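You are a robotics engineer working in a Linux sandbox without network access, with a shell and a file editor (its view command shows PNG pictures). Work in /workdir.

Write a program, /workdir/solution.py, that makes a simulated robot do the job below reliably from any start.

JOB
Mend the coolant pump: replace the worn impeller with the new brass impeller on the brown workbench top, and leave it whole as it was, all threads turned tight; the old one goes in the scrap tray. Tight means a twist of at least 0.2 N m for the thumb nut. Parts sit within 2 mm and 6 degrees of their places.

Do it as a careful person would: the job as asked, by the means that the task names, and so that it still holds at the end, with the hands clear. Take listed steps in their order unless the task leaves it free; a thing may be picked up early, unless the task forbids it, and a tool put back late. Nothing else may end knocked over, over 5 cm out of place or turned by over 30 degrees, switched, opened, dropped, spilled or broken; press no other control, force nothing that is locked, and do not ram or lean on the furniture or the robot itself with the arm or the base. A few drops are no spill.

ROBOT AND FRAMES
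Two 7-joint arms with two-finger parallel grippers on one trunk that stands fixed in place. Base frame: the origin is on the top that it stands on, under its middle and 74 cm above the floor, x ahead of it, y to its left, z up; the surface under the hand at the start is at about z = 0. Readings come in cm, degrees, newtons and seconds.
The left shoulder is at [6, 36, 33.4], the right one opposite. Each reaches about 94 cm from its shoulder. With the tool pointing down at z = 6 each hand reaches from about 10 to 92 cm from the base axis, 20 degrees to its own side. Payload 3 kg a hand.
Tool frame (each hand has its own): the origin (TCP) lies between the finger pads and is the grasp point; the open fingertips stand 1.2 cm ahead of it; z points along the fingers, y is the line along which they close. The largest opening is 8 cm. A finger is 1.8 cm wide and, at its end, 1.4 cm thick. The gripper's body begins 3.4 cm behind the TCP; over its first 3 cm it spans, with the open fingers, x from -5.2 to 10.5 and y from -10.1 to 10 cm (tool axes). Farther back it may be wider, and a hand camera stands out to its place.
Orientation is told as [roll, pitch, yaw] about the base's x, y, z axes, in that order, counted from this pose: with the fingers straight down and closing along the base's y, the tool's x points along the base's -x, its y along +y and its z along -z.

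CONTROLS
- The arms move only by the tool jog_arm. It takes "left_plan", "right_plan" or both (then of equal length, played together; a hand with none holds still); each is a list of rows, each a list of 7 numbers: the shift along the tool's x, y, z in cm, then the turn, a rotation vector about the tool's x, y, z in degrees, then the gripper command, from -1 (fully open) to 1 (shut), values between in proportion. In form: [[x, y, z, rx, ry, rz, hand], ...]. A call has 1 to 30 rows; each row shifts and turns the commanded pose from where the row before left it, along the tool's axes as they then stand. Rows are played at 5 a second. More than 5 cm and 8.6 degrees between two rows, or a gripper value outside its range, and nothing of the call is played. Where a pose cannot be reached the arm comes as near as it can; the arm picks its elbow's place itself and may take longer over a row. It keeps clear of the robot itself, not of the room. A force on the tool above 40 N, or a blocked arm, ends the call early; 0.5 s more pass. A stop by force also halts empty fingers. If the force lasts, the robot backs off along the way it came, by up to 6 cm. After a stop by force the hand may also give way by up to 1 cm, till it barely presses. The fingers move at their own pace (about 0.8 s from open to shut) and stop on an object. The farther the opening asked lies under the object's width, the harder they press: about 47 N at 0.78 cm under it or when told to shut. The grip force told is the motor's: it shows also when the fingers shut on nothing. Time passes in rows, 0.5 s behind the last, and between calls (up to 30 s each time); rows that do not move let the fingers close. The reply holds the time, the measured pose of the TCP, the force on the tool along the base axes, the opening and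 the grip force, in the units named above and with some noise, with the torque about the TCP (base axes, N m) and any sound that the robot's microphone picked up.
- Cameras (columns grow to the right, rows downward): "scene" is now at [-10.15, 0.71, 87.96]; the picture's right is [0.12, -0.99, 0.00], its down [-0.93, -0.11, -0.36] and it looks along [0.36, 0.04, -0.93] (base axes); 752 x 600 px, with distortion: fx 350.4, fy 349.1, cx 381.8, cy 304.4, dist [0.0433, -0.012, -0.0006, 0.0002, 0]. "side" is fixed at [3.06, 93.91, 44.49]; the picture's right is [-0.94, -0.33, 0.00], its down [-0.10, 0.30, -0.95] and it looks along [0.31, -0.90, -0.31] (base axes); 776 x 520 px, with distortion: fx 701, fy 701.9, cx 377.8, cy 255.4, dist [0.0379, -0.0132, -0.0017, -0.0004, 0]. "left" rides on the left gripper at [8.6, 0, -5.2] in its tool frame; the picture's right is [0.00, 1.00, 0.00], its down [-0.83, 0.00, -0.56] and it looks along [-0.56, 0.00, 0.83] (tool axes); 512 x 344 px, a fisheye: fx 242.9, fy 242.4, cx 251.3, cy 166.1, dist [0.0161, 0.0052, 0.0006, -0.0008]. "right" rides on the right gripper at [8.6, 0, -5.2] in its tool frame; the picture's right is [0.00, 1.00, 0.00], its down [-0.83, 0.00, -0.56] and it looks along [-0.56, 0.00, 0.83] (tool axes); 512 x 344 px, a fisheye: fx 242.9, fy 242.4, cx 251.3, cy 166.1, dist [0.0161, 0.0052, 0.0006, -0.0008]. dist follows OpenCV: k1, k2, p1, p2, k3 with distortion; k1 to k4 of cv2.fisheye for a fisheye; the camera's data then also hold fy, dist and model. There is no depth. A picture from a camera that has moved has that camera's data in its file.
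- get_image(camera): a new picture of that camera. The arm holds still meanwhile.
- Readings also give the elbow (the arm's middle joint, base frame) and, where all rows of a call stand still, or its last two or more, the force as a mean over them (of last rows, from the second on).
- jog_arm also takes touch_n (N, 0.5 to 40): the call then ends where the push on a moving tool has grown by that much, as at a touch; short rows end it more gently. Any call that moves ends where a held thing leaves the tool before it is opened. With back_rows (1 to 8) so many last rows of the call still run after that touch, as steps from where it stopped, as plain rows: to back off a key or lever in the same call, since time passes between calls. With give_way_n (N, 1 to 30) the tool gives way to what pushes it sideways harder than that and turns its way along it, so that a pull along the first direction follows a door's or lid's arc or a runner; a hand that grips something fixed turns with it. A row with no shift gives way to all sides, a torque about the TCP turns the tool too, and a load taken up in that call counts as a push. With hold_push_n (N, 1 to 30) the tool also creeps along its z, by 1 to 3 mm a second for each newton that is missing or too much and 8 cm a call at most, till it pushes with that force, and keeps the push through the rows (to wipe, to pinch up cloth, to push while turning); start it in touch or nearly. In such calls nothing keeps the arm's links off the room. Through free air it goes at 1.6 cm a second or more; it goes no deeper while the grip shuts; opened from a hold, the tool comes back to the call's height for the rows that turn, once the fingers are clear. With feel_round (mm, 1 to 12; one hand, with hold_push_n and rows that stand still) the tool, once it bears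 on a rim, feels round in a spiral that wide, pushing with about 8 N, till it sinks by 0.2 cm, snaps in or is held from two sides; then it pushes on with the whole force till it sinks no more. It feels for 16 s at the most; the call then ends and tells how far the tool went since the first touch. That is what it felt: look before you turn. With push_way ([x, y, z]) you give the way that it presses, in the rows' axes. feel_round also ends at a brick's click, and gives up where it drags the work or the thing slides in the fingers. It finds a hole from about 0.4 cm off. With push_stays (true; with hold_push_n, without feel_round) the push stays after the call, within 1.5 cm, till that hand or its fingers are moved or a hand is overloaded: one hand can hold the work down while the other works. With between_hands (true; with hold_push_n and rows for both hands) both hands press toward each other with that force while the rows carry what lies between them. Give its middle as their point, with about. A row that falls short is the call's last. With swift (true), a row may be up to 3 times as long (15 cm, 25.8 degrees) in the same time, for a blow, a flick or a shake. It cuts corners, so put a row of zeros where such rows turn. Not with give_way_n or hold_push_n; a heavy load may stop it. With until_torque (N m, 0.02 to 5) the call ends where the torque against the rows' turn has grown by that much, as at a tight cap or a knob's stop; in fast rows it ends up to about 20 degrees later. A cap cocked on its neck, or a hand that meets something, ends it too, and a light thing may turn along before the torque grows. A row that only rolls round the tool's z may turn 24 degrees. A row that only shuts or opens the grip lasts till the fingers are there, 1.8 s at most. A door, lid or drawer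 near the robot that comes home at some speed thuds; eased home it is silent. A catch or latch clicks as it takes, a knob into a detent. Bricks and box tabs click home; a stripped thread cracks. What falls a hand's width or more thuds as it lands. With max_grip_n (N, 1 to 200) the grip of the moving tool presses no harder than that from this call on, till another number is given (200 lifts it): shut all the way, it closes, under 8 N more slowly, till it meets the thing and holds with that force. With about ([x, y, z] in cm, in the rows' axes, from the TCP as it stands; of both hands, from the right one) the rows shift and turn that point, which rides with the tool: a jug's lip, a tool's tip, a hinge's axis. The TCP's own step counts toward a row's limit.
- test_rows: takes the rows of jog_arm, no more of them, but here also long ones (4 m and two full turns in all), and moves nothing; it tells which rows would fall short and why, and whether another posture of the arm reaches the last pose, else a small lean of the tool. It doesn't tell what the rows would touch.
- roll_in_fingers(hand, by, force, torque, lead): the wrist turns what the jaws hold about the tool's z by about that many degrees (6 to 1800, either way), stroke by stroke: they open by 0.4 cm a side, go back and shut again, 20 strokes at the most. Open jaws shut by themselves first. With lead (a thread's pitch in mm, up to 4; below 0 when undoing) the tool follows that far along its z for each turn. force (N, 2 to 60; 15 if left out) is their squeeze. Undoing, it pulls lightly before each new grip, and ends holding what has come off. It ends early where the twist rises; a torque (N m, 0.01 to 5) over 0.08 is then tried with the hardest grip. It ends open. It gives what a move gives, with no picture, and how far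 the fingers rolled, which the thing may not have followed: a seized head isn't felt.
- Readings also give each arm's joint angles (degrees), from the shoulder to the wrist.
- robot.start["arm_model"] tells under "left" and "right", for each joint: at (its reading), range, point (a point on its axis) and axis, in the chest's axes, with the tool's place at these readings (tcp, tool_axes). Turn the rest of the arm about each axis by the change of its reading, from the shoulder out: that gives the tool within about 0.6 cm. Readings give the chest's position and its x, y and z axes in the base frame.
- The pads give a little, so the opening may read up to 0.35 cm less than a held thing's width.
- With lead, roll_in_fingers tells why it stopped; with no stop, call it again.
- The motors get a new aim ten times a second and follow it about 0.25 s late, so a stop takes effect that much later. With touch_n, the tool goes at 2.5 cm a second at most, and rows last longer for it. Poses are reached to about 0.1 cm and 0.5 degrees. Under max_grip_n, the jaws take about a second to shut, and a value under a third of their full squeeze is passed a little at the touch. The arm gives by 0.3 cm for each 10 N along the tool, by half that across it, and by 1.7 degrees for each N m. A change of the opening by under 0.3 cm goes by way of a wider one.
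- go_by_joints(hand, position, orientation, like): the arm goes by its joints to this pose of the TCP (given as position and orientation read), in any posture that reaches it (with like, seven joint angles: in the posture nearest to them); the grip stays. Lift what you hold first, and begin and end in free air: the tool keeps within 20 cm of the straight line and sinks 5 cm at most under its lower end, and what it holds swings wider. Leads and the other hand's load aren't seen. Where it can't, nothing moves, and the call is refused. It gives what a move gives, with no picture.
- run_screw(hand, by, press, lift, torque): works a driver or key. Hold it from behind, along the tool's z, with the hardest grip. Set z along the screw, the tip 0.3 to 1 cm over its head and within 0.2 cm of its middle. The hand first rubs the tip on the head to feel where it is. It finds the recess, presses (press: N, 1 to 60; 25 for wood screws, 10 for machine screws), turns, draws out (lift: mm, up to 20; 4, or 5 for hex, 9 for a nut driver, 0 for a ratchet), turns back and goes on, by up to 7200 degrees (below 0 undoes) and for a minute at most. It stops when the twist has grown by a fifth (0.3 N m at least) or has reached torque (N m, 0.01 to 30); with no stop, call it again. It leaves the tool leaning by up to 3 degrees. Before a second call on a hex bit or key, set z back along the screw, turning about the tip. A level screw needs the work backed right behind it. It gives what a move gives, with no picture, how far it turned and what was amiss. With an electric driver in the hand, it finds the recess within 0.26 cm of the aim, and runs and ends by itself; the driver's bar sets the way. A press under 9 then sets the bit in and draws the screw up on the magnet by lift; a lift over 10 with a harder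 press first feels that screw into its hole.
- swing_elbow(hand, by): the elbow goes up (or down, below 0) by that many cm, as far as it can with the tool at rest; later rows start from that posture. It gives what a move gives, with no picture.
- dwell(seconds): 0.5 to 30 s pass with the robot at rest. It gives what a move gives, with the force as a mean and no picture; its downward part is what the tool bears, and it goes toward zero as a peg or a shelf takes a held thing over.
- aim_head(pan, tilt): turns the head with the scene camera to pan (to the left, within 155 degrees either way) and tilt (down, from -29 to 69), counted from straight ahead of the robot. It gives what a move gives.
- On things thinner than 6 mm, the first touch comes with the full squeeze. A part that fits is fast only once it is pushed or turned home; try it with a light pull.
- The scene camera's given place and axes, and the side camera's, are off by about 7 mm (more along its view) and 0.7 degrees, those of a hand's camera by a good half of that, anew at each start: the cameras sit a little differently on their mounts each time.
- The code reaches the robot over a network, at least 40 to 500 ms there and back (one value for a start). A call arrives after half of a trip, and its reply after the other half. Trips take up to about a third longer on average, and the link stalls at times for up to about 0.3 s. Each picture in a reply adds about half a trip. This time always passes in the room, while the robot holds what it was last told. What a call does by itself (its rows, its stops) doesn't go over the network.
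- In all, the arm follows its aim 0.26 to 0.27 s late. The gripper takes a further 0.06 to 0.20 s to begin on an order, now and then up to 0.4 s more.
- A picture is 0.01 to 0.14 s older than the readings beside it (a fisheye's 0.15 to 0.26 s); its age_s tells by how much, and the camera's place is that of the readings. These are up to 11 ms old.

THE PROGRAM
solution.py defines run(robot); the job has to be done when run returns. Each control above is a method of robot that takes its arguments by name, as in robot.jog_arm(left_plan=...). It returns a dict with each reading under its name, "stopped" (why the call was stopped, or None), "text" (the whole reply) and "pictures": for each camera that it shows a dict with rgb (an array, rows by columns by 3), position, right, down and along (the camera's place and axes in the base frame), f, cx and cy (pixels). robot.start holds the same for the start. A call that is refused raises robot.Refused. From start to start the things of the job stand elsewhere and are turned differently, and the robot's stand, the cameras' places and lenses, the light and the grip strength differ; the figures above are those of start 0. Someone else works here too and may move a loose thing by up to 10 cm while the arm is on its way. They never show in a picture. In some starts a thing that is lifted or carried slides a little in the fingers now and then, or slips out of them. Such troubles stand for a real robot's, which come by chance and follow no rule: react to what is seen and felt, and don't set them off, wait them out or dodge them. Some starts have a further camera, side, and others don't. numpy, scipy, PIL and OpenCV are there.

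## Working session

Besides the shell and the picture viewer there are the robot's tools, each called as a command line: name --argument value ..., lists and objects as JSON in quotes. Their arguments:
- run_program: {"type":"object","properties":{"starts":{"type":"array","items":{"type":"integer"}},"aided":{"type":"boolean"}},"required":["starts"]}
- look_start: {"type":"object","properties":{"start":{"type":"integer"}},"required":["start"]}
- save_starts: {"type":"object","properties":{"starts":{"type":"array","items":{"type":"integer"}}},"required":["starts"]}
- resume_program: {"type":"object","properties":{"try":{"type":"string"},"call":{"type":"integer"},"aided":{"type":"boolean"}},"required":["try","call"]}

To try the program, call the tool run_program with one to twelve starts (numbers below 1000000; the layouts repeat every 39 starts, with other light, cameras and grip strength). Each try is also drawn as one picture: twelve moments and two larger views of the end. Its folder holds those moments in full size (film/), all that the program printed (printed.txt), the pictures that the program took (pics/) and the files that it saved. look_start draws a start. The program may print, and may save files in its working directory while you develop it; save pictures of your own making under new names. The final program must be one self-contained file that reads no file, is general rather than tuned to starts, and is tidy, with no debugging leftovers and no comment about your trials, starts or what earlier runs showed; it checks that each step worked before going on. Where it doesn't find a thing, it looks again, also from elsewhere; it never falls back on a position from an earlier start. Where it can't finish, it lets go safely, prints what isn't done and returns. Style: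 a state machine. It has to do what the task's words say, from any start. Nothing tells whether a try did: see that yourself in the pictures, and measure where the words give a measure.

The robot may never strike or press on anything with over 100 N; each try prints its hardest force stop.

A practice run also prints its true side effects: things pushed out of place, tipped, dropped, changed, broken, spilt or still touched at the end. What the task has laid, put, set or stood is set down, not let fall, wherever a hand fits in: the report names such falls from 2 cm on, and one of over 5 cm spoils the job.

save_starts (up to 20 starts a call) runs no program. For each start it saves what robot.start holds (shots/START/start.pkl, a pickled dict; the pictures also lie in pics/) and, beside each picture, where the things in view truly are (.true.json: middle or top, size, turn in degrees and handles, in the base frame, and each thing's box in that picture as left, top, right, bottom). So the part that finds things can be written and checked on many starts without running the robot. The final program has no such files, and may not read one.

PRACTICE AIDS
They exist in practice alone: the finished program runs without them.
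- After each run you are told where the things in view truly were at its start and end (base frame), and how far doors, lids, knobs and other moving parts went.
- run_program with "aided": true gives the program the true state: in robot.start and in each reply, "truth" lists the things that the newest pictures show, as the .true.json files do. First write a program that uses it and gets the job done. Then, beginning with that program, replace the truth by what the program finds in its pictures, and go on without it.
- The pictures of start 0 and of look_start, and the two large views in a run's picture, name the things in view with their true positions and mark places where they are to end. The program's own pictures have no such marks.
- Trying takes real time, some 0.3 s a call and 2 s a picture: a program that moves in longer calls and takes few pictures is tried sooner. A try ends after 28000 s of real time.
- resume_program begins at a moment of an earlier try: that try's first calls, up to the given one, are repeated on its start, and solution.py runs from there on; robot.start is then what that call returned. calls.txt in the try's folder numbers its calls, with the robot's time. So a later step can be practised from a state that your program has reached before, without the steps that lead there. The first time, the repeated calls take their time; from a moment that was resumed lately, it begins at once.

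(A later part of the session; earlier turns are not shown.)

resume_program --try "runs/013_start5" --call 166 --aided true

```text
start 5: the program ran to its end; ended at 769 s after 90 calls; force stops 2, the hardest at 54 N; side effects: none; picture: runs/014_start5/film.png
truly, at the start (base frame, cm): brass impeller middle [26.5, -0.6, 0.9], turned -44.0 degrees; stage chamber middle [27.5, -15.0, 3.5], turned -90.0 degrees; stage chamber middle [27.5, -15.0, 5.6], turned -90.0 degrees; suction cover middle [27.5, -15.0, 7.9], turned -90.0 degrees; thumb nut middle [27.5, -9.8, 8.7], turned -90.0 degrees; thumb nut middle [27.5, -20.2, 8.7], turned -90.0 degrees; scrap top [31.7, -35.8, 0.4], turned -122.0 degrees; pump leaflet middle [59.1, -17.3, 13.3], turned -96.0 degrees; electric motor middle [64.5, -49.8, 5.6], turned -110.0 degrees; scrap tray middle [31.7, -35.8, 1.5], turned -122.0 degrees
truly, at the end (base frame, cm): brass impeller middle [26.5, -0.6, 0.9], turned -44.0 degrees; stage chamber middle [27.5, -15.0, 3.5], turned -90.0 degrees; stage chamber middle [27.5, -15.1, 5.7], turned -90.0 degrees; suction cover middle [27.6, -15.0, 8.0], turned -90.0 degrees; thumb nut middle [27.5, -9.8, 8.6], turned -134.0 degrees; thumb nut middle [38.2, 8.8, 0.8], turned -180.0 degrees; scrap top [31.7, -35.8, 0.4], turned -122.0 degrees; scrap tray middle [31.7, -35.8, 1.5], turned -122.0 degrees; pump leaflet middle [59.1, -17.3, 13.3], turned -96.0 degrees; electric motor middle [64.5, -49.8, 5.6], turned -110.0 degrees
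 90.0 
tight | t 750.7 p [ 23.81 -10.21   8.87] o [0.7, 0.4, 32.5] F [0.1, 0.8, -0.1] T [0.01, 0.01, 0.06] gap 0.0 34.0 q7 89.1 
tight | t 751.7 p [ 23.82 -10.21   8.87] o [0.7, 0.4, 31.5] F [0.3, -0.4, -0.1] T [-0.02, 0.0, 0.03] gap 0.0 34.0 q7 88.2 
tight | t 752.7 p [ 23.82 -10.22   8.87] o [0.7, 0.4, 30.5] F [0.6, 0.0, -0.6] T [-0.01, 0.04, 0.0] gap 0.0 34.1 q7 87.4 
tight | t 753.6 p [ 23.78 -10.06   8.87] o [0.7, 0.5, 29.5] F [-0.4, 0.1, -0.4] T [-0.01, -0.01, 0.0] gap 0.0 34.0 q7 86.5 
tight | t 754.7 p [ 23.78 -10.07   8.87] o [0.7, 0.5, 28.5] F [0.3, -0.7, -0.9] T [0.02, 0.02, 0.0] gap 0.0 34.0 q7 85.6 
tight | t 755.6 p [ 23.79 -10.19   8.79] o [0.7, 0.5, 27.7] F [-0.7, -0.6, -0.4] T [-0.01, 0.04, 0.01] gap 0.0 34.0 q7 84.8 
tight | t 756.5 p [ 23.79 -10.18   8.79] o [0.7, 0.5, 26.7] F [0.4, 0.2, 0.1] T [0.0, 0.02, -0.02] gap 0.0 34.0 q7 83.9 
tight | t 757.5 p [ 23.79 -10.2    8.91] o [0.7, 0.5, 25.7] F [0.7, 0.5, -0.2] T [0.03, 0.03, 0.03] gap 0.0 34.1 q7 83.2 
tight | t 758.4 p [ 23.79 -10.2    8.9 ] o [0.7, 0.5, 24.7] F [0.4, -0.6, 0.1] T [-0.01, -0.02, 0.0] gap 0.0 33.8 q7 82.3 
tight | t 759.4 p [ 23.79 -10.2    8.9 ] o [0.7, 0.5, 23.7] F [-0.1, -0.1, 0.6] T [-0.03, -0.02, -0.02] gap 0.0 34.1 q7 81.4 
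tight | t 760.3 p [ 23.8 -10.2   8.9] o [0.7, 0.5, 22.7] F [0.0, 0.6, -0.2] T [0.0, 0.0, 0.04] gap 0.0 33.6 q7 80.5 
tight | t 761.3 p [ 23.81 -10.17   8.78] o [0.7, 0.5, 21.7] F [-0.3, 0.6, 0.7] T [0.01, 0.0, 0.0] gap 0.0 34.1 q7 79.6 
tight | t 762.2 p [ 23.77 -10.22   8.9 ] o [0.6, 0.5, 20.7] F [-0.1, -0.6, -0.1] T [0.0, 0.02, 0.02] gap 0.0 34.0 q7 77.5 
tight | t 763.2 p [ 23.75 -10.29   8.88] o [0.7, 0.5, 19.7] F [0.6, 0.0, 0.0] T [0.02, 0.01, -0.01] gap 0.0 33.8 q7 76.8 
tight | t 764.1 p [ 23.75 -10.28   8.88] o [0.7, 0.5, 18.7] F [-0.2, -0.1, 0.9] T [0.04, 0.0, -0.01] gap 0.0 34.4 q7 75.9 
tight | t 765.1 p [ 23.8  -10.19   8.87] o [0.6, 0.5, 17.7] F [-0.3, 0.1, -0.3] T [0.0, -0.01, 0.0] gap 0.0 34.1 q7 74.9 
tight | t 766.0 p [ 23.72 -10.11   8.87] o [0.6, 0.5, 16.7] F [0.6, 0.3, 0.3] T [-0.01, 0.02, 0.01] gap 0.0 33.9 q7 74.2 
tight | t 767.0 p [ 23.72 -10.12   8.87] o [0.6, 0.5, 15.7] F [1.1, -0.3, -0.2] T [-0.02, -0.03, 0.0] gap 0.0 33.8 q7 73.2 
tight | t 768.0 p [ 23.71 -10.12   8.87] o [0.6, 0.5, 14.7] F [0.6, -0.1, 0.0] T [0.01, 0.01, -0.01] gap 0.0 33.8 q7 72.4 
tight | t 768.9 p [ 23.77 -10.23   8.9 ] o [0.6, 0.5, 13.6] F [-0.2, -0.1, 0.1] T [0.0, 0.01, 0.0] gap 0.0 33.4 q7 71.4 
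   truth thumb nut [27.5, -9.8, 8.6] -134.0 0
```

```bash
cd /workdir; R=$(ls -d runs/* | tail -1); echo $R; grep -v -e ^back -e ^shut $R/printed.txt | cut -c1-190 | head -70
```

```text
runs/014_start5
grip 3.6 | t 625.4 p [27.53 -9.64  9.91] o [-0.3, -0.1, -90.4] F [-0.38, 0.08, 0.21] T [0.04, 0.01, -0.01] gap 3.62 0.2 q7 -29.9 
   truth thumb nut [27.5, -9.8, 9.3] 90.0 0
move -> [27.5 -9.8 10.1] | t 626.7 p [27.46 -9.8   9.81] o [0.0, 0.4, -89.9] F [0.2, 0.2, -0.4] T [0.0, 0.0, 0.03] gap 3.62 0.0 q7 -28.5 
turn | t 634.2 p [27.45 -9.74  9.8 ] o [-0.2, 0.0, 134.5] F [1.6, 0.7, 2.8] T [-0.01, 0.02, 0.01] gap 2.66 7.5 q7 -153.3 
   truth thumb nut [27.5, -9.8, 9.2] -171.0 0
turn | t 643.9 p [27.46 -9.77  9.81] o [-0.1, 0.0, 134.6] F [3.0, -1.6, 0.4] T [-0.02, -0.05, -0.01] gap 2.67 12.3 q7 -153.2 
   truth thumb nut [27.5, -9.8, 9.1] -81.0 0
turn | t 653.5 p [27.49 -9.78  9.71] o [-0.1, 0.0, 134.9] F [0.5, 0.8, 3.2] T [0.01, -0.02, -0.03] gap 2.63 12.6 q7 -152.6 
   truth thumb nut [27.5, -9.8, 9.0] 10.0 0
turn | t 663.2 p [27.53 -9.82  9.58] o [-0.1, 0.1, 134.5] F [2.6, -6.1, -0.4] T [0.0, -0.04, 0.01] gap 2.68 9.2 q7 -152.5 
   truth thumb nut [27.5, -9.8, 9.0] 100.0 0
turn | t 673.4 p [27.47 -9.78  9.42] o [-0.1, 0.2, 134.4] F [3.7, -2.5, 0.6] T [-0.04, -0.01, -0.04] gap 2.64 11.4 q7 -151.3 
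   truth thumb nut [27.5, -9.8, 8.9] -171.0 0
turn | t 684.0 p [27.47 -9.78  9.3 ] o [-0.2, -0.1, 134.4] F [2.9, -1.7, 0.5] T [-0.01, -0.02, 0.0] gap 2.64 8.5 q7 -150.5 
   truth thumb nut [27.5, -9.8, 8.8] -80.0 0
turn | t 693.5 p [27.51 -9.83  9.25] o [-0.3, 0.2, 134.6] F [1.0, -2.7, 1.6] T [-0.05, 0.01, -0.03] gap 2.61 11.3 q7 -149.7 
   truth thumb nut [27.5, -9.8, 8.7] 10.0 0
turn | t 703.2 p [27.48 -9.77  9.06] o [-0.1, 0.1, 134.5] F [3.7, -2.2, 0.1] T [-0.02, -0.03, -0.01] gap 2.64 6.7 q7 -149.0 
   truth thumb nut [27.5, -9.8, 8.7] 102.0 0
turn | t 712.9 p [27.48 -9.77  9.03] o [-0.1, 0.0, 134.5] F [2.8, -0.7, 2.9] T [0.0, 0.03, 0.06] gap 2.65 8.7 q7 -149.3 
   truth thumb nut [27.5, -9.8, 8.6] -168.0 0
turn | t 720.9 p [25.33 -9.35  8.75] o [0.4, 0.7, -17.6] F [0.3, 0.0, -0.3] T [-0.03, 0.02, 0.01] gap 0.02 11.2 q7 41.3 STOP stopped in row 2 (left hand): the held thing left the tool; the c
   truth thumb nut [27.5, -9.8, 8.6] -142.0 0
tight | t 726.8 p [ 23.76 -10.2    8.82] o [0.8, -0.1, 51.8] F [0.3, 0.6, 0.1] T [-0.01, 0.06, 0.0] gap 0.0 33.9 q7 106.3 
tight | t 727.8 p [ 23.86 -10.18   8.81] o [0.8, -0.1, 49.6] F [0.6, 0.3, -0.1] T [-0.01, 0.02, 0.01] gap 0.0 34.3 q7 104.2 
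tight | t 728.8 p [ 23.83 -10.22   8.78] o [0.7, 0.4, 47.6] F [-0.6, -0.8, 0.1] T [-0.02, 0.04, -0.01] gap 0.0 34.0 q7 101.8 
tight | t 729.7 p [ 23.85 -10.21   8.78] o [0.7, 0.4, 45.6] F [1.1, 0.5, -0.2] T [0.01, 0.02, -0.01] gap 0.0 33.8 q7 100.0 
tight | t 730.7 p [ 23.8  -10.28   8.91] o [0.7, 0.4, 43.8] F [-0.4, 0.0, -0.7] T [-0.01, 0.01, -0.01] gap 0.0 34.2 q7 98.7 
tight | t 731.7 p [ 23.85 -10.21   8.89] o [0.7, 0.4, 41.8] F [0.7, -0.9, -0.1] T [-0.04, 0.0, 0.0] gap 0.0 34.0 q7 96.8 
tight | t 732.7 p [ 23.84 -10.21   8.76] o [0.7, 0.4, 39.7] F [0.4, 0.0, -0.3] T [0.0, 0.0, 0.0] gap 0.0 34.4 q7 95.0 
tight | t 733.6 p [ 23.84 -10.21   8.77] o [0.7, 0.4, 37.4] F [0.8, 0.8, 0.0] T [0.01, 0.04, -0.02] gap 0.0 34.0 q7 92.9 
tight | t 734.6 p [ 23.85 -10.21   8.76] o [0.7, 0.4, 35.6] F [-0.1, 0.7, 0.6] T [-0.01, 0.0, -0.02] gap 0.0 34.2 q7 91.3 
tight | t 735.6 p [ 23.76 -10.14   8.77] o [0.7, 0.4, 33.8] F [-0.5, 0.7, -0.8] T [0.0, 0.04, 0.0] gap 0.0 33.9 q7 89.9 
tight | t 736.6 p [ 23.82 -10.22   8.77] o [0.7, 0.4, 31.8] F [0.0, 0.4, -0.1] T [-0.02, -0.01, -0.02] gap 0.0 33.4 q7 88.0 
tight | t 737.6 p [ 23.79 -10.22   8.75] o [0.7, 0.4, 29.4] F [0.3, 0.7, 0.6] T [-0.01, 0.0, 0.02] gap 0.0 33.7 q7 86.0 
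tight | t 738.5 p [ 23.81 -10.22   8.75] o [0.7, 0.4, 27.4] F [-0.2, 1.2, -0.2] T [0.03, 0.02, 0.01] gap 0.0 34.3 q7 84.2 
tight | t 739.5 p [ 23.82 -10.22   8.74] o [0.7, 0.4, 25.6] F [-0.4, 0.0, -0.2] T [-0.01, 0.01, -0.03] gap 0.0 34.5 q7 82.6 
tight | t 740.5 p [ 23.81 -10.22   8.75] o [0.7, 0.4, 23.6] F [0.1, 0.4, -1.0] T [0.01, -0.02, 0.0] gap 0.0 34.3 q7 80.9 
tight | t 741.4 p [ 23.78 -10.23   8.74] o [0.7, 0.4, 21.8] F [-0.2, 0.5, -0.2] T [-0.02, -0.01, -0.01] gap 0.0 34.1 q7 79.3 
tight | t 742.4 p [ 23.84 -10.16   8.78] o [0.7, 0.4, 19.5] F [0.4, -0.4, -0.5] T [-0.03, 0.02, -0.01] gap 0.0 33.8 q7 77.3 
tight | t 743.4 p [ 23.79 -10.21   8.8 ] o [0.7, 0.4, 17.7] F [0.6, 0.1, 0.0] T [0.03, 0.02, -0.01] gap 0.0 34.0 q7 75.9 
tight | t 744.3 p [ 23.86 -10.12   8.93] o [0.7, 0.4, 15.7] F [0.6, -0.3, -0.2] T [0.02, -0.01, -0.01] gap 0.0 33.9 q7 74.1 
tight | t 745.2 p [ 23.82 -10.16   8.79] o [0.7, 0.4, 13.5] F [-0.9, 0.7, 0.9] T [-0.03, -0.03, 0.02] gap 0.0 33.5 q7 72.1 
   truth thumb nut [27.5, -9.8, 8.6] -134.0 0
   truth suction cover [27.5, -15.0, 8.0] -90.0 2
   truth thumb nut [27.5, -9.8, 8.6] -134.0 0
tight | t 750.7 p [ 23.81 -10.21   8.87] o [0.7, 0.4, 32.5] F [0.1, 0.8, -0.1] T [0.01, 0.01, 0.06] gap 0.0 34.0 q7 89.1 
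tight | t 751.7 p [ 23.82 -10.21   8.87] o [0.7, 0.4, 31.5] F [0.3, -0.4, -0.1] T [-0.02, 0.0, 0.03] gap 0.0 34.0 q7 88.2 
tight | t 752.7 p [ 23.82 -10.22   8.87] o [0.7, 0.4, 30.5] F [0.6, 0.0, -0.6] T [-0.01, 0.04, 0.0] gap 0.0 34.1 q7 87.4 
tight | t 753.6 p [ 23.78 -10.06   8.87] o [0.7, 0.5, 29.5] F [-0.4, 0.1, -0.4] T [-0.01, -0.01, 0.0] gap 0.0 34.0 q7 86.5 
tight | t 754.7 p [ 23.78 -10.07   8.87] o [0.7, 0.5, 28.5] F [0.3, -0.7, -0.9] T [0.02, 0.02, 0.0] gap 0.0 34.0 q7 85.6 
tight | t 755.6 p [ 23.79 -10.19   8.79] o [0.7, 0.5, 27.7] F [-0.7, -0.6, -0.4] T [-0.01, 0.04, 0.01] gap 0.0 34.0 q7 84.8 
tight | t 756.5 p [ 23.79 -10.18   8.79] o [0.7, 0.5, 26.7] F [0.4, 0.2, 0.1] T [0.0, 0.02, -0.02] gap 0.0 34.0 q7 83.9 
tight | t 757.5 p [ 23.79 -10.2    8.91] o [0.7, 0.5, 25.7] F [0.7, 0.5, -0.2] T [0.03, 0.03, 0.03] gap 0.0 34.1 q7 83.2 
tight | t 758.4 p [ 23.79 -10.2    8.9 ] o [0.7, 0.5, 24.7] F [0.4, -0.6, 0.1] T [-0.01, -0.02, 0.0] gap 0.0 33.8 q7 82.3 
tight | t 759.4 p [ 23.79 -10.2    8.9 ] o [0.7, 0.5, 23.7] F [-0.1, -0.1, 0.6] T [-0.03, -0.02, -0.02] gap 0.0 34.1 q7 81.4 
tight | t 760.3 p [ 23.8 -10.2   8.9] o [0.7, 0.5, 22.7] F [0.0, 0.6, -0.2] T [0.0, 0.0, 0.04] gap 0.0 33.6 q7 80.5 
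tight | t 761.3 p [ 23.81 -10.17   8.78] o [0.7, 0.5, 21.7] F [-0.3, 0.6, 0.7] T [0.01, 0.0, 0.0] gap 0.0 34.1 q7 79.6 
tight | t 762.2 p [ 23.77 -10.22   8.9 ] o [0.6, 0.5, 20.7] F [-0.1, -0.6, -0.1] T [0.0, 0.02, 0.02] gap 0.0 34.0 q7 77.5 
tight | t 763.2 p [ 23.75 -10.29   8.88] o [0.7, 0.5, 19.7] F [0.6, 0.0, 0.0] T [0.02, 0.01, -0.01] gap 0.0 33.8 q7 76.8 
tight | t 764.1 p [ 23.75 -10.28   8.88] o [0.7, 0.5, 18.7] F [-0.2, -0.1, 0.9] T [0.04, 0.0, -0.01] gap 0.0 34.4 q7 75.9 
tight | t 765.1 p [ 23.8  -10.19   8.87] o [0.6, 0.5, 17.7] F [-0.3, 0.1, -0.3] T [0.0, -0.01, 0.0] gap 0.0 34.1 q7 74.9 
tight | t 766.0 p [ 23.72 -10.11   8.87] o [0.6, 0.5, 16.7] F [0.6, 0.3, 0.3] T [-0.01, 0.02, 0.01] gap 0.0 33.9 q7 74.2 
tight | t 767.0 p [ 23.72 -10.12   8.87] o [0.6, 0.5, 15.7] F [1.1, -0.3, -0.2] T [-0.02, -0.03, 0.0] gap 0.0 33.8 q7 73.2 
tight | t 768.0 p [ 23.71 -10.12   8.87] o [0.6, 0.5, 14.7] F [0.6, -0.1, 0.0] T [0.01, 0.01, -0.01] gap 0.0 33.8 q7 72.4 
tight | t 768.9 p [ 23.77 -10.23   8.9 ] o [0.6, 0.5, 13.6] F [-0.2, -0.1, 0.1] T [0.0, 0.01, 0.0] gap 0.0 33.4 q7 71.4 
   truth thumb nut [27.5, -9.8, 8.6] -134.0 0
```

```bash
cd /workdir; ls; ls runs; cat dev/lib.py; cat solution.py
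```

```text
dev
my
pics
runs
shots
solution.py
start0
003_start5
004_start5
005_start5
006_start5
007_start5
008_start5
009_start5
010_start5
011_start5
012_start5
013_start5
014_start5
import numpy as np, pickle, time, os
from scipy.spatial.transform import Rotation as Rot
np.set_printoptions(precision=2,suppress=True,linewidth=200)
R0=np.diag([-1.,1,-1])
def ori(roll=0,pitch=0,yaw=0): return Rot.from_euler('xyz',[roll,pitch,yaw],degrees=True).as_matrix()@R0
def gapcmd(g): return float(np.clip(1-g/4,-1,1))
class Arm:
    def __init__(s,robot,hand,grip=-1):
        s.robot=robot; s.hand=hand; s.r=robot.start; s.grip=grip; s.n=0; s.sync()
    def sync(s): s.cp=s.p; s.cR=s.R; s.n=0
    @property
    def p(s): return np.array(s.r[s.hand+'_position'])
    @property
    def R(s): return ori(*s.r[s.hand+'_orientation'])
    def g(s,k): return s.r.get(s.hand+'_'+k)
    def show(s,tag=''):
        print(tag,'| t',s.r['t'],'p',s.p,'o',s.g('orientation'),'F',s.g('mean force') or s.g('ft_force'),'T',s.g('wrist_torque'),'gap',s.g('finger_gap'),s.g('finger_force'),'q7',s.g('joint angles')[6],'STOP '+s.r['stopped'][:90] if s.r['stopped'] else '')
    def rows(s,p,R,step=3,rstep=8,grip=None):
        p0,Ra=s.cp,s.cR
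        rv=Rot.from_matrix(Ra.T@R).as_rotvec()
        n=int(max(1,np.ceil(np.linalg.norm(p-p0)/step),np.ceil(np.degrees(np.linalg.norm(rv))/rstep)))
        out=[]
        for i in range(n):
            Ri=Ra@Rot.from_rotvec(rv*i/n).as_matrix()
            out.append([*(Ri.T@(p-p0)/n),*np.degrees(rv/n),s.grip])
        return [[float(v) for v in r] for r in out]
    def jog(s,rows,**kw):
        p0=s.cp.copy()
        s.r=s.robot.jog_arm(**{s.hand+'_plan':rows},**kw)
        for r in rows:
            s.cp=s.cp+s.cR@np.array(r[:3]); s.cR=s.cR@Rot.from_rotvec(r[3:6],degrees=True).as_matrix()
        if s.r['stopped'] or 'hold_push_n' in kw or 'give_way_n' in kw:
            d=s.cp-p0
            if 'touch_n' in kw and np.linalg.norm(d)>1e-3 and not any(any(r[3:6]) and np.linalg.norm(r[3:6])>0.3 for r in rows):
                d/=np.linalg.norm(d); s.cp=p0+d*(d@(s.p-p0))
            else: s.sync()
        elif np.linalg.norm(s.cp-s.p)>0.6:
            print('SHORT',s.cp,s.p,[l for l in s.r['text'].split('\n') if not l.startswith(('left_','right_','chest','head'))]); s.sync()
        elif np.linalg.norm(s.g('mean force') or s.g('ft_force'))<3 and any(any(r[:3]) for r in rows) and np.linalg.norm(s.cp-p0)>1:
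            s.n+=1; k=max(1/(s.n+1),0.15)
            s.cp=s.cp+k*(s.p-s.cp); s.cR=Rot.from_rotvec(k*Rot.from_matrix(s.R@s.cR.T).as_rotvec()).as_matrix()@s.cR
        return s.r
    def settle(s,p,yaw=None,tol=0.05,n=6):
        p=np.array(p,float); R=ori(0,0,yaw) if yaw is not None else s.cR
        for i in range(n):
            e=p-s.p
            if np.linalg.norm(e[:2])<tol: break
            e[2]=0
            s.jog(s.rows(s.cp+0.7*e,R))
        s.show('settle %d'%i)
    def move(s,p,yaw=None,R=None,step=3,tag='move',still=0,**kw):
        p=np.array(p,float)
        if R is None: R=ori(0,0,yaw) if yaw is not None else s.cR
        rows=s.rows(p,R,step)+[[0,0,0,0,0,0,s.grip]]*still
        for i in range(0,len(rows),30):
            s.jog(rows[i:i+30],**kw)
            if s.r['stopped']: break
        s.show(f'{tag} -> {p}')
    def setgap(s,g,**kw):
        s.grip=gapcmd(g); s.jog([[0,0,0,0,0,0,s.grip]],**kw); s.show('grip %.1f'%g)
    def look(s,name,cam=None):
        r=s.robot.get_image(camera=cam or s.hand)
        d=dict(r); d['state']={k:v for k,v in s.r.items() if k!='pictures'}; pickle.dump(d,open(name+'.pkl','wb')); s.truth=r.get('truth')
        return r
    def tr(s,*names):
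        print('   truth',[(t['name'],t.get('centre'),t.get('size'),t['yaw'],t.get('tilt')) for t in s.truth if any(n in t['name'] for n in names)])
    def call(s,fn,**kw):
        s.r=getattr(s.robot,fn)(**kw); s.sync(); s.show(fn); print(s.r['text'].split('head pan')[1]); return s.r
import sys; sys.path.insert(0,'/workdir/dev')
from lib import *
def near(a,name,p):
    t=min([t for t in a.truth if name in t['name']],key=lambda t:np.linalg.norm(np.array(t['centre'])-p)); print('   truth',t['name'],t['centre'],t['yaw'],t['tilt'])
def run(robot):
    a=Arm(robot,'left',1)
    S=np.array([27.5,-9.8,0]); Z=[0,0,0,0,0,0,1]; op=gapcmd(3.6)
    a.setgap(3.6); a.look('m0'); near(a,'nut',a.p)
    a.move(S+[0,0,10.1],-90)
    a.jog([[0,0,0,0,0,-22.5,op]]*6); a.show('back')
    for k in range(10):
        a.jog([[0,0,0,0,0,0,1]]*4,max_grip_n=10); a.show('shut')
        a.jog([[0,0,0.075/12+(0.1/12 if k==0 else 0),0,0,22.5,1]]*12,until_torque=0.1); a.show('turn')
        a.look('m'); near(a,'nut',a.p)
        if a.r['stopped']: break
        a.jog([[0,0,0,0,0,0,op]]*2+[[0,0,-(0.1/12 if k==0 else 0),0,0,-22.5,op]]*12); a.show('back')
    a.jog([[0,0,0,0,0,0,op]]*2+[[0,0,0,0,0,-20,op]]*4); a.show('back')
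    a.jog([[0,0,0,0,0,0,1]]*4,max_grip_n=45); a.show('shut')
    for k in range(20):
        a.jog([[0,0,0,0,0,2,1]]); a.show('tight')
        if abs(a.g('wrist_torque')[2])>0.45: break
    a.look('m'); near(a,'nut',a.p); near(a,'cover',a.p)
    a.jog([[0,0,0,0,0,0,op]]*2+[[0,0,0,0,0,-20,op]]*1); a.show('back')
    a.look('m'); near(a,'nut',a.p)
    a.jog([[0,0,0,0,0,0,1]]*4,max_grip_n=45); a.show('shut')
    for k in range(20):
        a.jog([[0,0,0,0,0,1,1]]); a.show('tight')
        if abs(a.g('wrist_torque')[2])>0.45: break
    a.look('m'); near(a,'nut',a.p)
```

```bash
cd /workdir; cat runs/014_start5/printed.txt | cut -c1-260 | tail -60; cat dev/kin.py; cat dev/mont.py
```

```text
back | t 698.0 p [27.45 -9.72  9.06] o [0.2, 0.0, 45.6] F [-0.6, -1.2, 0.1] T [-0.02, 0.03, -0.02] gap 3.64 0.1 q7 96.5 
shut | t 700.1 p [27.49 -9.81  9.11] o [0.1, 0.0, 45.3] F [1.26, -1.27, 0.25] T [0.01, -0.03, -0.01] gap 2.64 6.7 q7 96.3 
turn | t 703.2 p [27.48 -9.77  9.06] o [-0.1, 0.1, 134.5] F [3.7, -2.2, 0.1] T [-0.02, -0.03, -0.01] gap 2.64 6.7 q7 -149.0 
   truth thumb nut [27.5, -9.8, 8.7] 102.0 0
back | t 707.4 p [27.41 -9.85  9.08] o [0.1, -0.2, 45.6] F [-0.1, -1.1, -0.1] T [0.0, -0.04, 0.0] gap 3.55 0.0 q7 96.5 
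shut | t 709.7 p [27.52 -9.78  9.09] o [0.0, -0.2, 45.3] F [1.76, -1.58, 0.11] T [0.02, 0.01, 0.0] gap 2.65 9.9 q7 96.2 
turn | t 712.9 p [27.48 -9.77  9.03] o [-0.1, 0.0, 134.5] F [2.8, -0.7, 2.9] T [0.0, 0.03, 0.06] gap 2.65 8.7 q7 -149.3 
   truth thumb nut [27.5, -9.8, 8.6] -168.0 0
back | t 716.8 p [25.83 -9.51  8.97] o [0.2, 0.6, -14.9] F [-2.3, 0.1, 1.5] T [-0.04, 0.02, -0.07] gap 3.64 0.0 q7 42.8 STOP stopped in row 13 (left hand): the force on the tool passed its limit at 54 N (the reading
shut | t 719.9 p [25.43 -9.28  8.79] o [0.6, 0.7, -14.8] F [-4.31, 3.15, 0.78] T [-0.02, -0.1, 0.03] gap 1.04 3.8 q7 43.5 
turn | t 720.9 p [25.33 -9.35  8.75] o [0.4, 0.7, -17.6] F [0.3, 0.0, -0.3] T [-0.03, 0.02, 0.01] gap 0.02 11.2 q7 41.3 STOP stopped in row 2 (left hand): the held thing left the tool; the commanded pose is now the 
   truth thumb nut [27.5, -9.8, 8.6] -142.0 0
back | t 723.9 p [ 23.96 -10.07   8.96] o [1.0, 0.3, 54.6] F [6.4, 12.2, 5.8] T [0.06, -0.26, 0.19] gap 3.64 0.0 q7 107.8 STOP stopped in row 6 (left hand): the force on the tool passed its limit at 45 N (the readings
shut | t 725.9 p [ 23.76 -10.2    8.83] o [0.8, -0.1, 53.6] F [0.24, 0.13, 0.67] T [0.0, -0.02, 0.01] gap 0.0 34.1 q7 107.9 
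tight | t 726.8 p [ 23.76 -10.2    8.82] o [0.8, -0.1, 51.8] F [0.3, 0.6, 0.1] T [-0.01, 0.06, 0.0] gap 0.0 33.9 q7 106.3 
tight | t 727.8 p [ 23.86 -10.18   8.81] o [0.8, -0.1, 49.6] F [0.6, 0.3, -0.1] T [-0.01, 0.02, 0.01] gap 0.0 34.3 q7 104.2 
tight | t 728.8 p [ 23.83 -10.22   8.78] o [0.7, 0.4, 47.6] F [-0.6, -0.8, 0.1] T [-0.02, 0.04, -0.01] gap 0.0 34.0 q7 101.8 
tight | t 729.7 p [ 23.85 -10.21   8.78] o [0.7, 0.4, 45.6] F [1.1, 0.5, -0.2] T [0.01, 0.02, -0.01] gap 0.0 33.8 q7 100.0 
tight | t 730.7 p [ 23.8  -10.28   8.91] o [0.7, 0.4, 43.8] F [-0.4, 0.0, -0.7] T [-0.01, 0.01, -0.01] gap 0.0 34.2 q7 98.7 
tight | t 731.7 p [ 23.85 -10.21   8.89] o [0.7, 0.4, 41.8] F [0.7, -0.9, -0.1] T [-0.04, 0.0, 0.0] gap 0.0 34.0 q7 96.8 
tight | t 732.7 p [ 23.84 -10.21   8.76] o [0.7, 0.4, 39.7] F [0.4, 0.0, -0.3] T [0.0, 0.0, 0.0] gap 0.0 34.4 q7 95.0 
tight | t 733.6 p [ 23.84 -10.21   8.77] o [0.7, 0.4, 37.4] F [0.8, 0.8, 0.0] T [0.01, 0.04, -0.02] gap 0.0 34.0 q7 92.9 
tight | t 734.6 p [ 23.85 -10.21   8.76] o [0.7, 0.4, 35.6] F [-0.1, 0.7, 0.6] T [-0.01, 0.0, -0.02] gap 0.0 34.2 q7 91.3 
tight | t 735.6 p [ 23.76 -10.14   8.77] o [0.7, 0.4, 33.8] F [-0.5, 0.7, -0.8] T [0.0, 0.04, 0.0] gap 0.0 33.9 q7 89.9 
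tight | t 736.6 p [ 23.82 -10.22   8.77] o [0.7, 0.4, 31.8] F [0.0, 0.4, -0.1] T [-0.02, -0.01, -0.02] gap 0.0 33.4 q7 88.0 
tight | t 737.6 p [ 23.79 -10.22   8.75] o [0.7, 0.4, 29.4] F [0.3, 0.7, 0.6] T [-0.01, 0.0, 0.02] gap 0.0 33.7 q7 86.0 
tight | t 738.5 p [ 23.81 -10.22   8.75] o [0.7, 0.4, 27.4] F [-0.2, 1.2, -0.2] T [0.03, 0.02, 0.01] gap 0.0 34.3 q7 84.2 
tight | t 739.5 p [ 23.82 -10.22   8.74] o [0.7, 0.4, 25.6] F [-0.4, 0.0, -0.2] T [-0.01, 0.01, -0.03] gap 0.0 34.5 q7 82.6 
tight | t 740.5 p [ 23.81 -10.22   8.75] o [0.7, 0.4, 23.6] F [0.1, 0.4, -1.0] T [0.01, -0.02, 0.0] gap 0.0 34.3 q7 80.9 
tight | t 741.4 p [ 23.78 -10.23   8.74] o [0.7, 0.4, 21.8] F [-0.2, 0.5, -0.2] T [-0.02, -0.01, -0.01] gap 0.0 34.1 q7 79.3 
tight | t 742.4 p [ 23.84 -10.16   8.78] o [0.7, 0.4, 19.5] F [0.4, -0.4, -0.5] T [-0.03, 0.02, -0.01] gap 0.0 33.8 q7 77.3 
tight | t 743.4 p [ 23.79 -10.21   8.8 ] o [0.7, 0.4, 17.7] F [0.6, 0.1, 0.0] T [0.03, 0.02, -0.01] gap 0.0 34.0 q7 75.9 
tight | t 744.3 p [ 23.86 -10.12   8.93] o [0.7, 0.4, 15.7] F [0.6, -0.3, -0.2] T [0.02, -0.01, -0.01] gap 0.0 33.9 q7 74.1 
tight | t 745.2 p [ 23.82 -10.16   8.79] o [0.7, 0.4, 13.5] F [-0.9, 0.7, 0.9] T [-0.03, -0.03, 0.02] gap 0.0 33.5 q7 72.1 
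   truth thumb nut [27.5, -9.8, 8.6] -134.0 0
   truth suction cover [27.5, -15.0, 8.0] -90.0 2
back | t 747.4 p [ 23.8  -10.22   8.87] o [0.7, 0.5, 33.8] F [-1.1, 0.1, 0.6] T [-0.02, -0.01, -0.02] gap 3.64 0.1 q7 90.3 
   truth thumb nut [27.5, -9.8, 8.6] -134.0 0
shut | t 749.8 p [ 23.81 -10.21   8.87] o [0.7, 0.4, 33.5] F [-0.01, 0.07, 0.03] T [-0.02, 0.03, 0.03] gap 0.0 33.8 q7 90.0 
tight | t 750.7 p [ 23.81 -10.21   8.87] o [0.7, 0.4, 32.5] F [0.1, 0.8, -0.1] T [0.01, 0.01, 0.06] gap 0.0 34.0 q7 89.1 
tight | t 751.7 p [ 23.82 -10.21   8.87] o [0.7, 0.4, 31.5] F [0.3, -0.4, -0.1] T [-0.02, 0.0, 0.03] gap 0.0 34.0 q7 88.2 
tight | t 752.7 p [ 23.82 -10.22   8.87] o [0.7, 0.4, 30.5] F [0.6, 0.0, -0.6] T [-0.01, 0.04, 0.0] gap 0.0 34.1 q7 87.4 
tight | t 753.6 p [ 23.78 -10.06   8.87] o [0.7, 0.5, 29.5] F [-0.4, 0.1, -0.4] T [-0.01, -0.01, 0.0] gap 0.0 34.0 q7 86.5 
tight | t 754.7 p [ 23.78 -10.07   8.87] o [0.7, 0.5, 28.5] F [0.3, -0.7, -0.9] T [0.02, 0.02, 0.0] gap 0.0 34.0 q7 85.6 
tight | t 755.6 p [ 23.79 -10.19   8.79] o [0.7, 0.5, 27.7] F [-0.7, -0.6, -0.4] T [-0.01, 0.04, 0.01] gap 0.0 34.0 q7 84.8 
tight | t 756.5 p [ 23.79 -10.18   8.79] o [0.7, 0.5, 26.7] F [0.4, 0.2, 0.1] T [0.0, 0.02, -0.02] gap 0.0 34.0 q7 83.9 
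tight | t 757.5 p [ 23.79 -10.2    8.91] o [0.7, 0.5, 25.7] F [0.7, 0.5, -0.2] T [0.03, 0.03, 0.03] gap 0.0 34.1 q7 83.2 
tight | t 758.4 p [ 23.79 -10.2    8.9 ] o [0.7, 0.5, 24.7] F [0.4, -0.6, 0.1] T [-0.01, -0.02, 0.0] gap 0.0 33.8 q7 82.3 
tight | t 759.4 p [ 23.79 -10.2    8.9 ] o [0.7, 0.5, 23.7] F [-0.1, -0.1, 0.6] T [-0.03, -0.02, -0.02] gap 0.0 34.1 q7 81.4 
tight | t 760.3 p [ 23.8 -10.2   8.9] o [0.7, 0.5, 22.7] F [0.0, 0.6, -0.2] T [0.0, 0.0, 0.04] gap 0.0 33.6 q7 80.5 
tight | t 761.3 p [ 23.81 -10.17   8.78] o [0.7, 0.5, 21.7] F [-0.3, 0.6, 0.7] T [0.01, 0.0, 0.0] gap 0.0 34.1 q7 79.6 
tight | t 762.2 p [ 23.77 -10.22   8.9 ] o [0.6, 0.5, 20.7] F [-0.1, -0.6, -0.1] T [0.0, 0.02, 0.02] gap 0.0 34.0 q7 77.5 
tight | t 763.2 p [ 23.75 -10.29   8.88] o [0.7, 0.5, 19.7] F [0.6, 0.0, 0.0] T [0.02, 0.01, -0.01] gap 0.0 33.8 q7 76.8 
tight | t 764.1 p [ 23.75 -10.28   8.88] o [0.7, 0.5, 18.7] F [-0.2, -0.1, 0.9] T [0.04, 0.0, -0.01] gap 0.0 34.4 q7 75.9 
tight | t 765.1 p [ 23.8  -10.19   8.87] o [0.6, 0.5, 17.7] F [-0.3, 0.1, -0.3] T [0.0, -0.01, 0.0] gap 0.0 34.1 q7 74.9 
tight | t 766.0 p [ 23.72 -10.11   8.87] o [0.6, 0.5, 16.7] F [0.6, 0.3, 0.3] T [-0.01, 0.02, 0.01] gap 0.0 33.9 q7 74.2 
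tight | t 767.0 p [ 23.72 -10.12   8.87] o [0.6, 0.5, 15.7] F [1.1, -0.3, -0.2] T [-0.02, -0.03, 0.0] gap 0.0 33.8 q7 73.2 
tight | t 768.0 p [ 23.71 -10.12   8.87] o [0.6, 0.5, 14.7] F [0.6, -0.1, 0.0] T [0.01, 0.01, -0.01] gap 0.0 33.8 q7 72.4 
tight | t 768.9 p [ 23.77 -10.23   8.9 ] o [0.6, 0.5, 13.6] F [-0.2, -0.1, 0.1] T [0.0, 0.01, 0.0] gap 0.0 33.4 q7 71.4 
   truth thumb nut [27.5, -9.8, 8.6] -134.0 0
import numpy as np, pickle
from scipy.spatial.transform import Rotation as Rot
from scipy.optimize import least_squares
R0=np.diag([-1.,1,-1])
class Kin:
    def __init__(s,start,hand):
        m=start['arm_model'][hand]
        s.at=np.array(m['at']); s.rng=np.array(m['range'])
        s.pt=np.array(m['point'])+[0,0,33.4]; s.ax=np.array(m['axis']); s.ax/=np.linalg.norm(s.ax,axis=1)[:,None]
        s.tcp=np.array(m['tcp'])+[0,0,33.4]; s.R=np.array(m['tool_axes']).T
    def fk(s,q):
        R=np.eye(3); t=np.zeros(3); pts=[]
        for i in range(7):
            pts.append(R@s.pt[i]+t)
            Ri=Rot.from_rotvec(s.ax[i]*np.radians(q[i]-s.at[i])).as_matrix()
            t=t+R@(s.pt[i]-Ri@s.pt[i]); R=R@Ri
        return R@s.tcp+t,R@s.R,np.array(pts)
    def ik(s,p,R,q0,w=0.002):
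        def f(q):
            a,b,_=s.fk(q)
            return np.r_[a-p,30*Rot.from_matrix(b@R.T).as_rotvec(),w*(q-q0)]
        r=least_squares(f,np.clip(q0,s.rng[:,0]+1,s.rng[:,1]-1),bounds=(s.rng[:,0],s.rng[:,1]))
        return r.x,np.linalg.norm(r.fun[:6])
if __name__=='__main__':
    np.set_printoptions(precision=1,suppress=True)
    st=pickle.load(open('shots/0/start.pkl','rb'))
    k=Kin(st,'right')
    for z in (1,8,15,22):
      for r in (14,16,18,20,22,25,30,70,75,80,83):
        q,e=k.ik(np.array([6+r,-36,z]),R0,np.array([0,0,0,130,0,50,0.]))
        print(z,r,q,round(e,2))
import sys,pickle,cv2,numpy as np
def load(f):
    if f.endswith('.pkl'):
        d=pickle.load(open(f,'rb')); p=list(d['pictures'].values())[0]; return p['rgb'][:,:,::-1].copy()
    return cv2.imread(f)
def mont(ims,cols):
    h=max(i.shape[0] for i in ims); w=max(i.shape[1] for i in ims)
    rows=(len(ims)+cols-1)//cols; M=np.zeros((rows*h,cols*w,3),np.uint8)
    for k,i in enumerate(ims): M[k//cols*h:k//cols*h+i.shape[0],k%cols*w:k%cols*w+i.shape[1]]=i if i.ndim==3 else i[...,None]
    return M
if __name__=='__main__':
    out,cols,sc=sys.argv[1],int(sys.argv[2]),float(sys.argv[3]); fs=sys.argv[4:]; crop=None
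    if ',' in fs[0]: crop=[int(v) for v in fs[0].split(',')]; fs=fs[1:]
    ims=[]
    for f in fs:
        i=load(f)
        if crop: i=i[crop[1]:crop[3],crop[0]:crop[2]]
        i=cv2.resize(i,None,fx=sc,fy=sc,interpolation=cv2.INTER_CUBIC)
        cv2.putText(i,f.split('/')[-1],(4,14),0,0.5,(0,255,0),1); ims.append(i)
    cv2.imwrite(out,mont(ims,cols))
```

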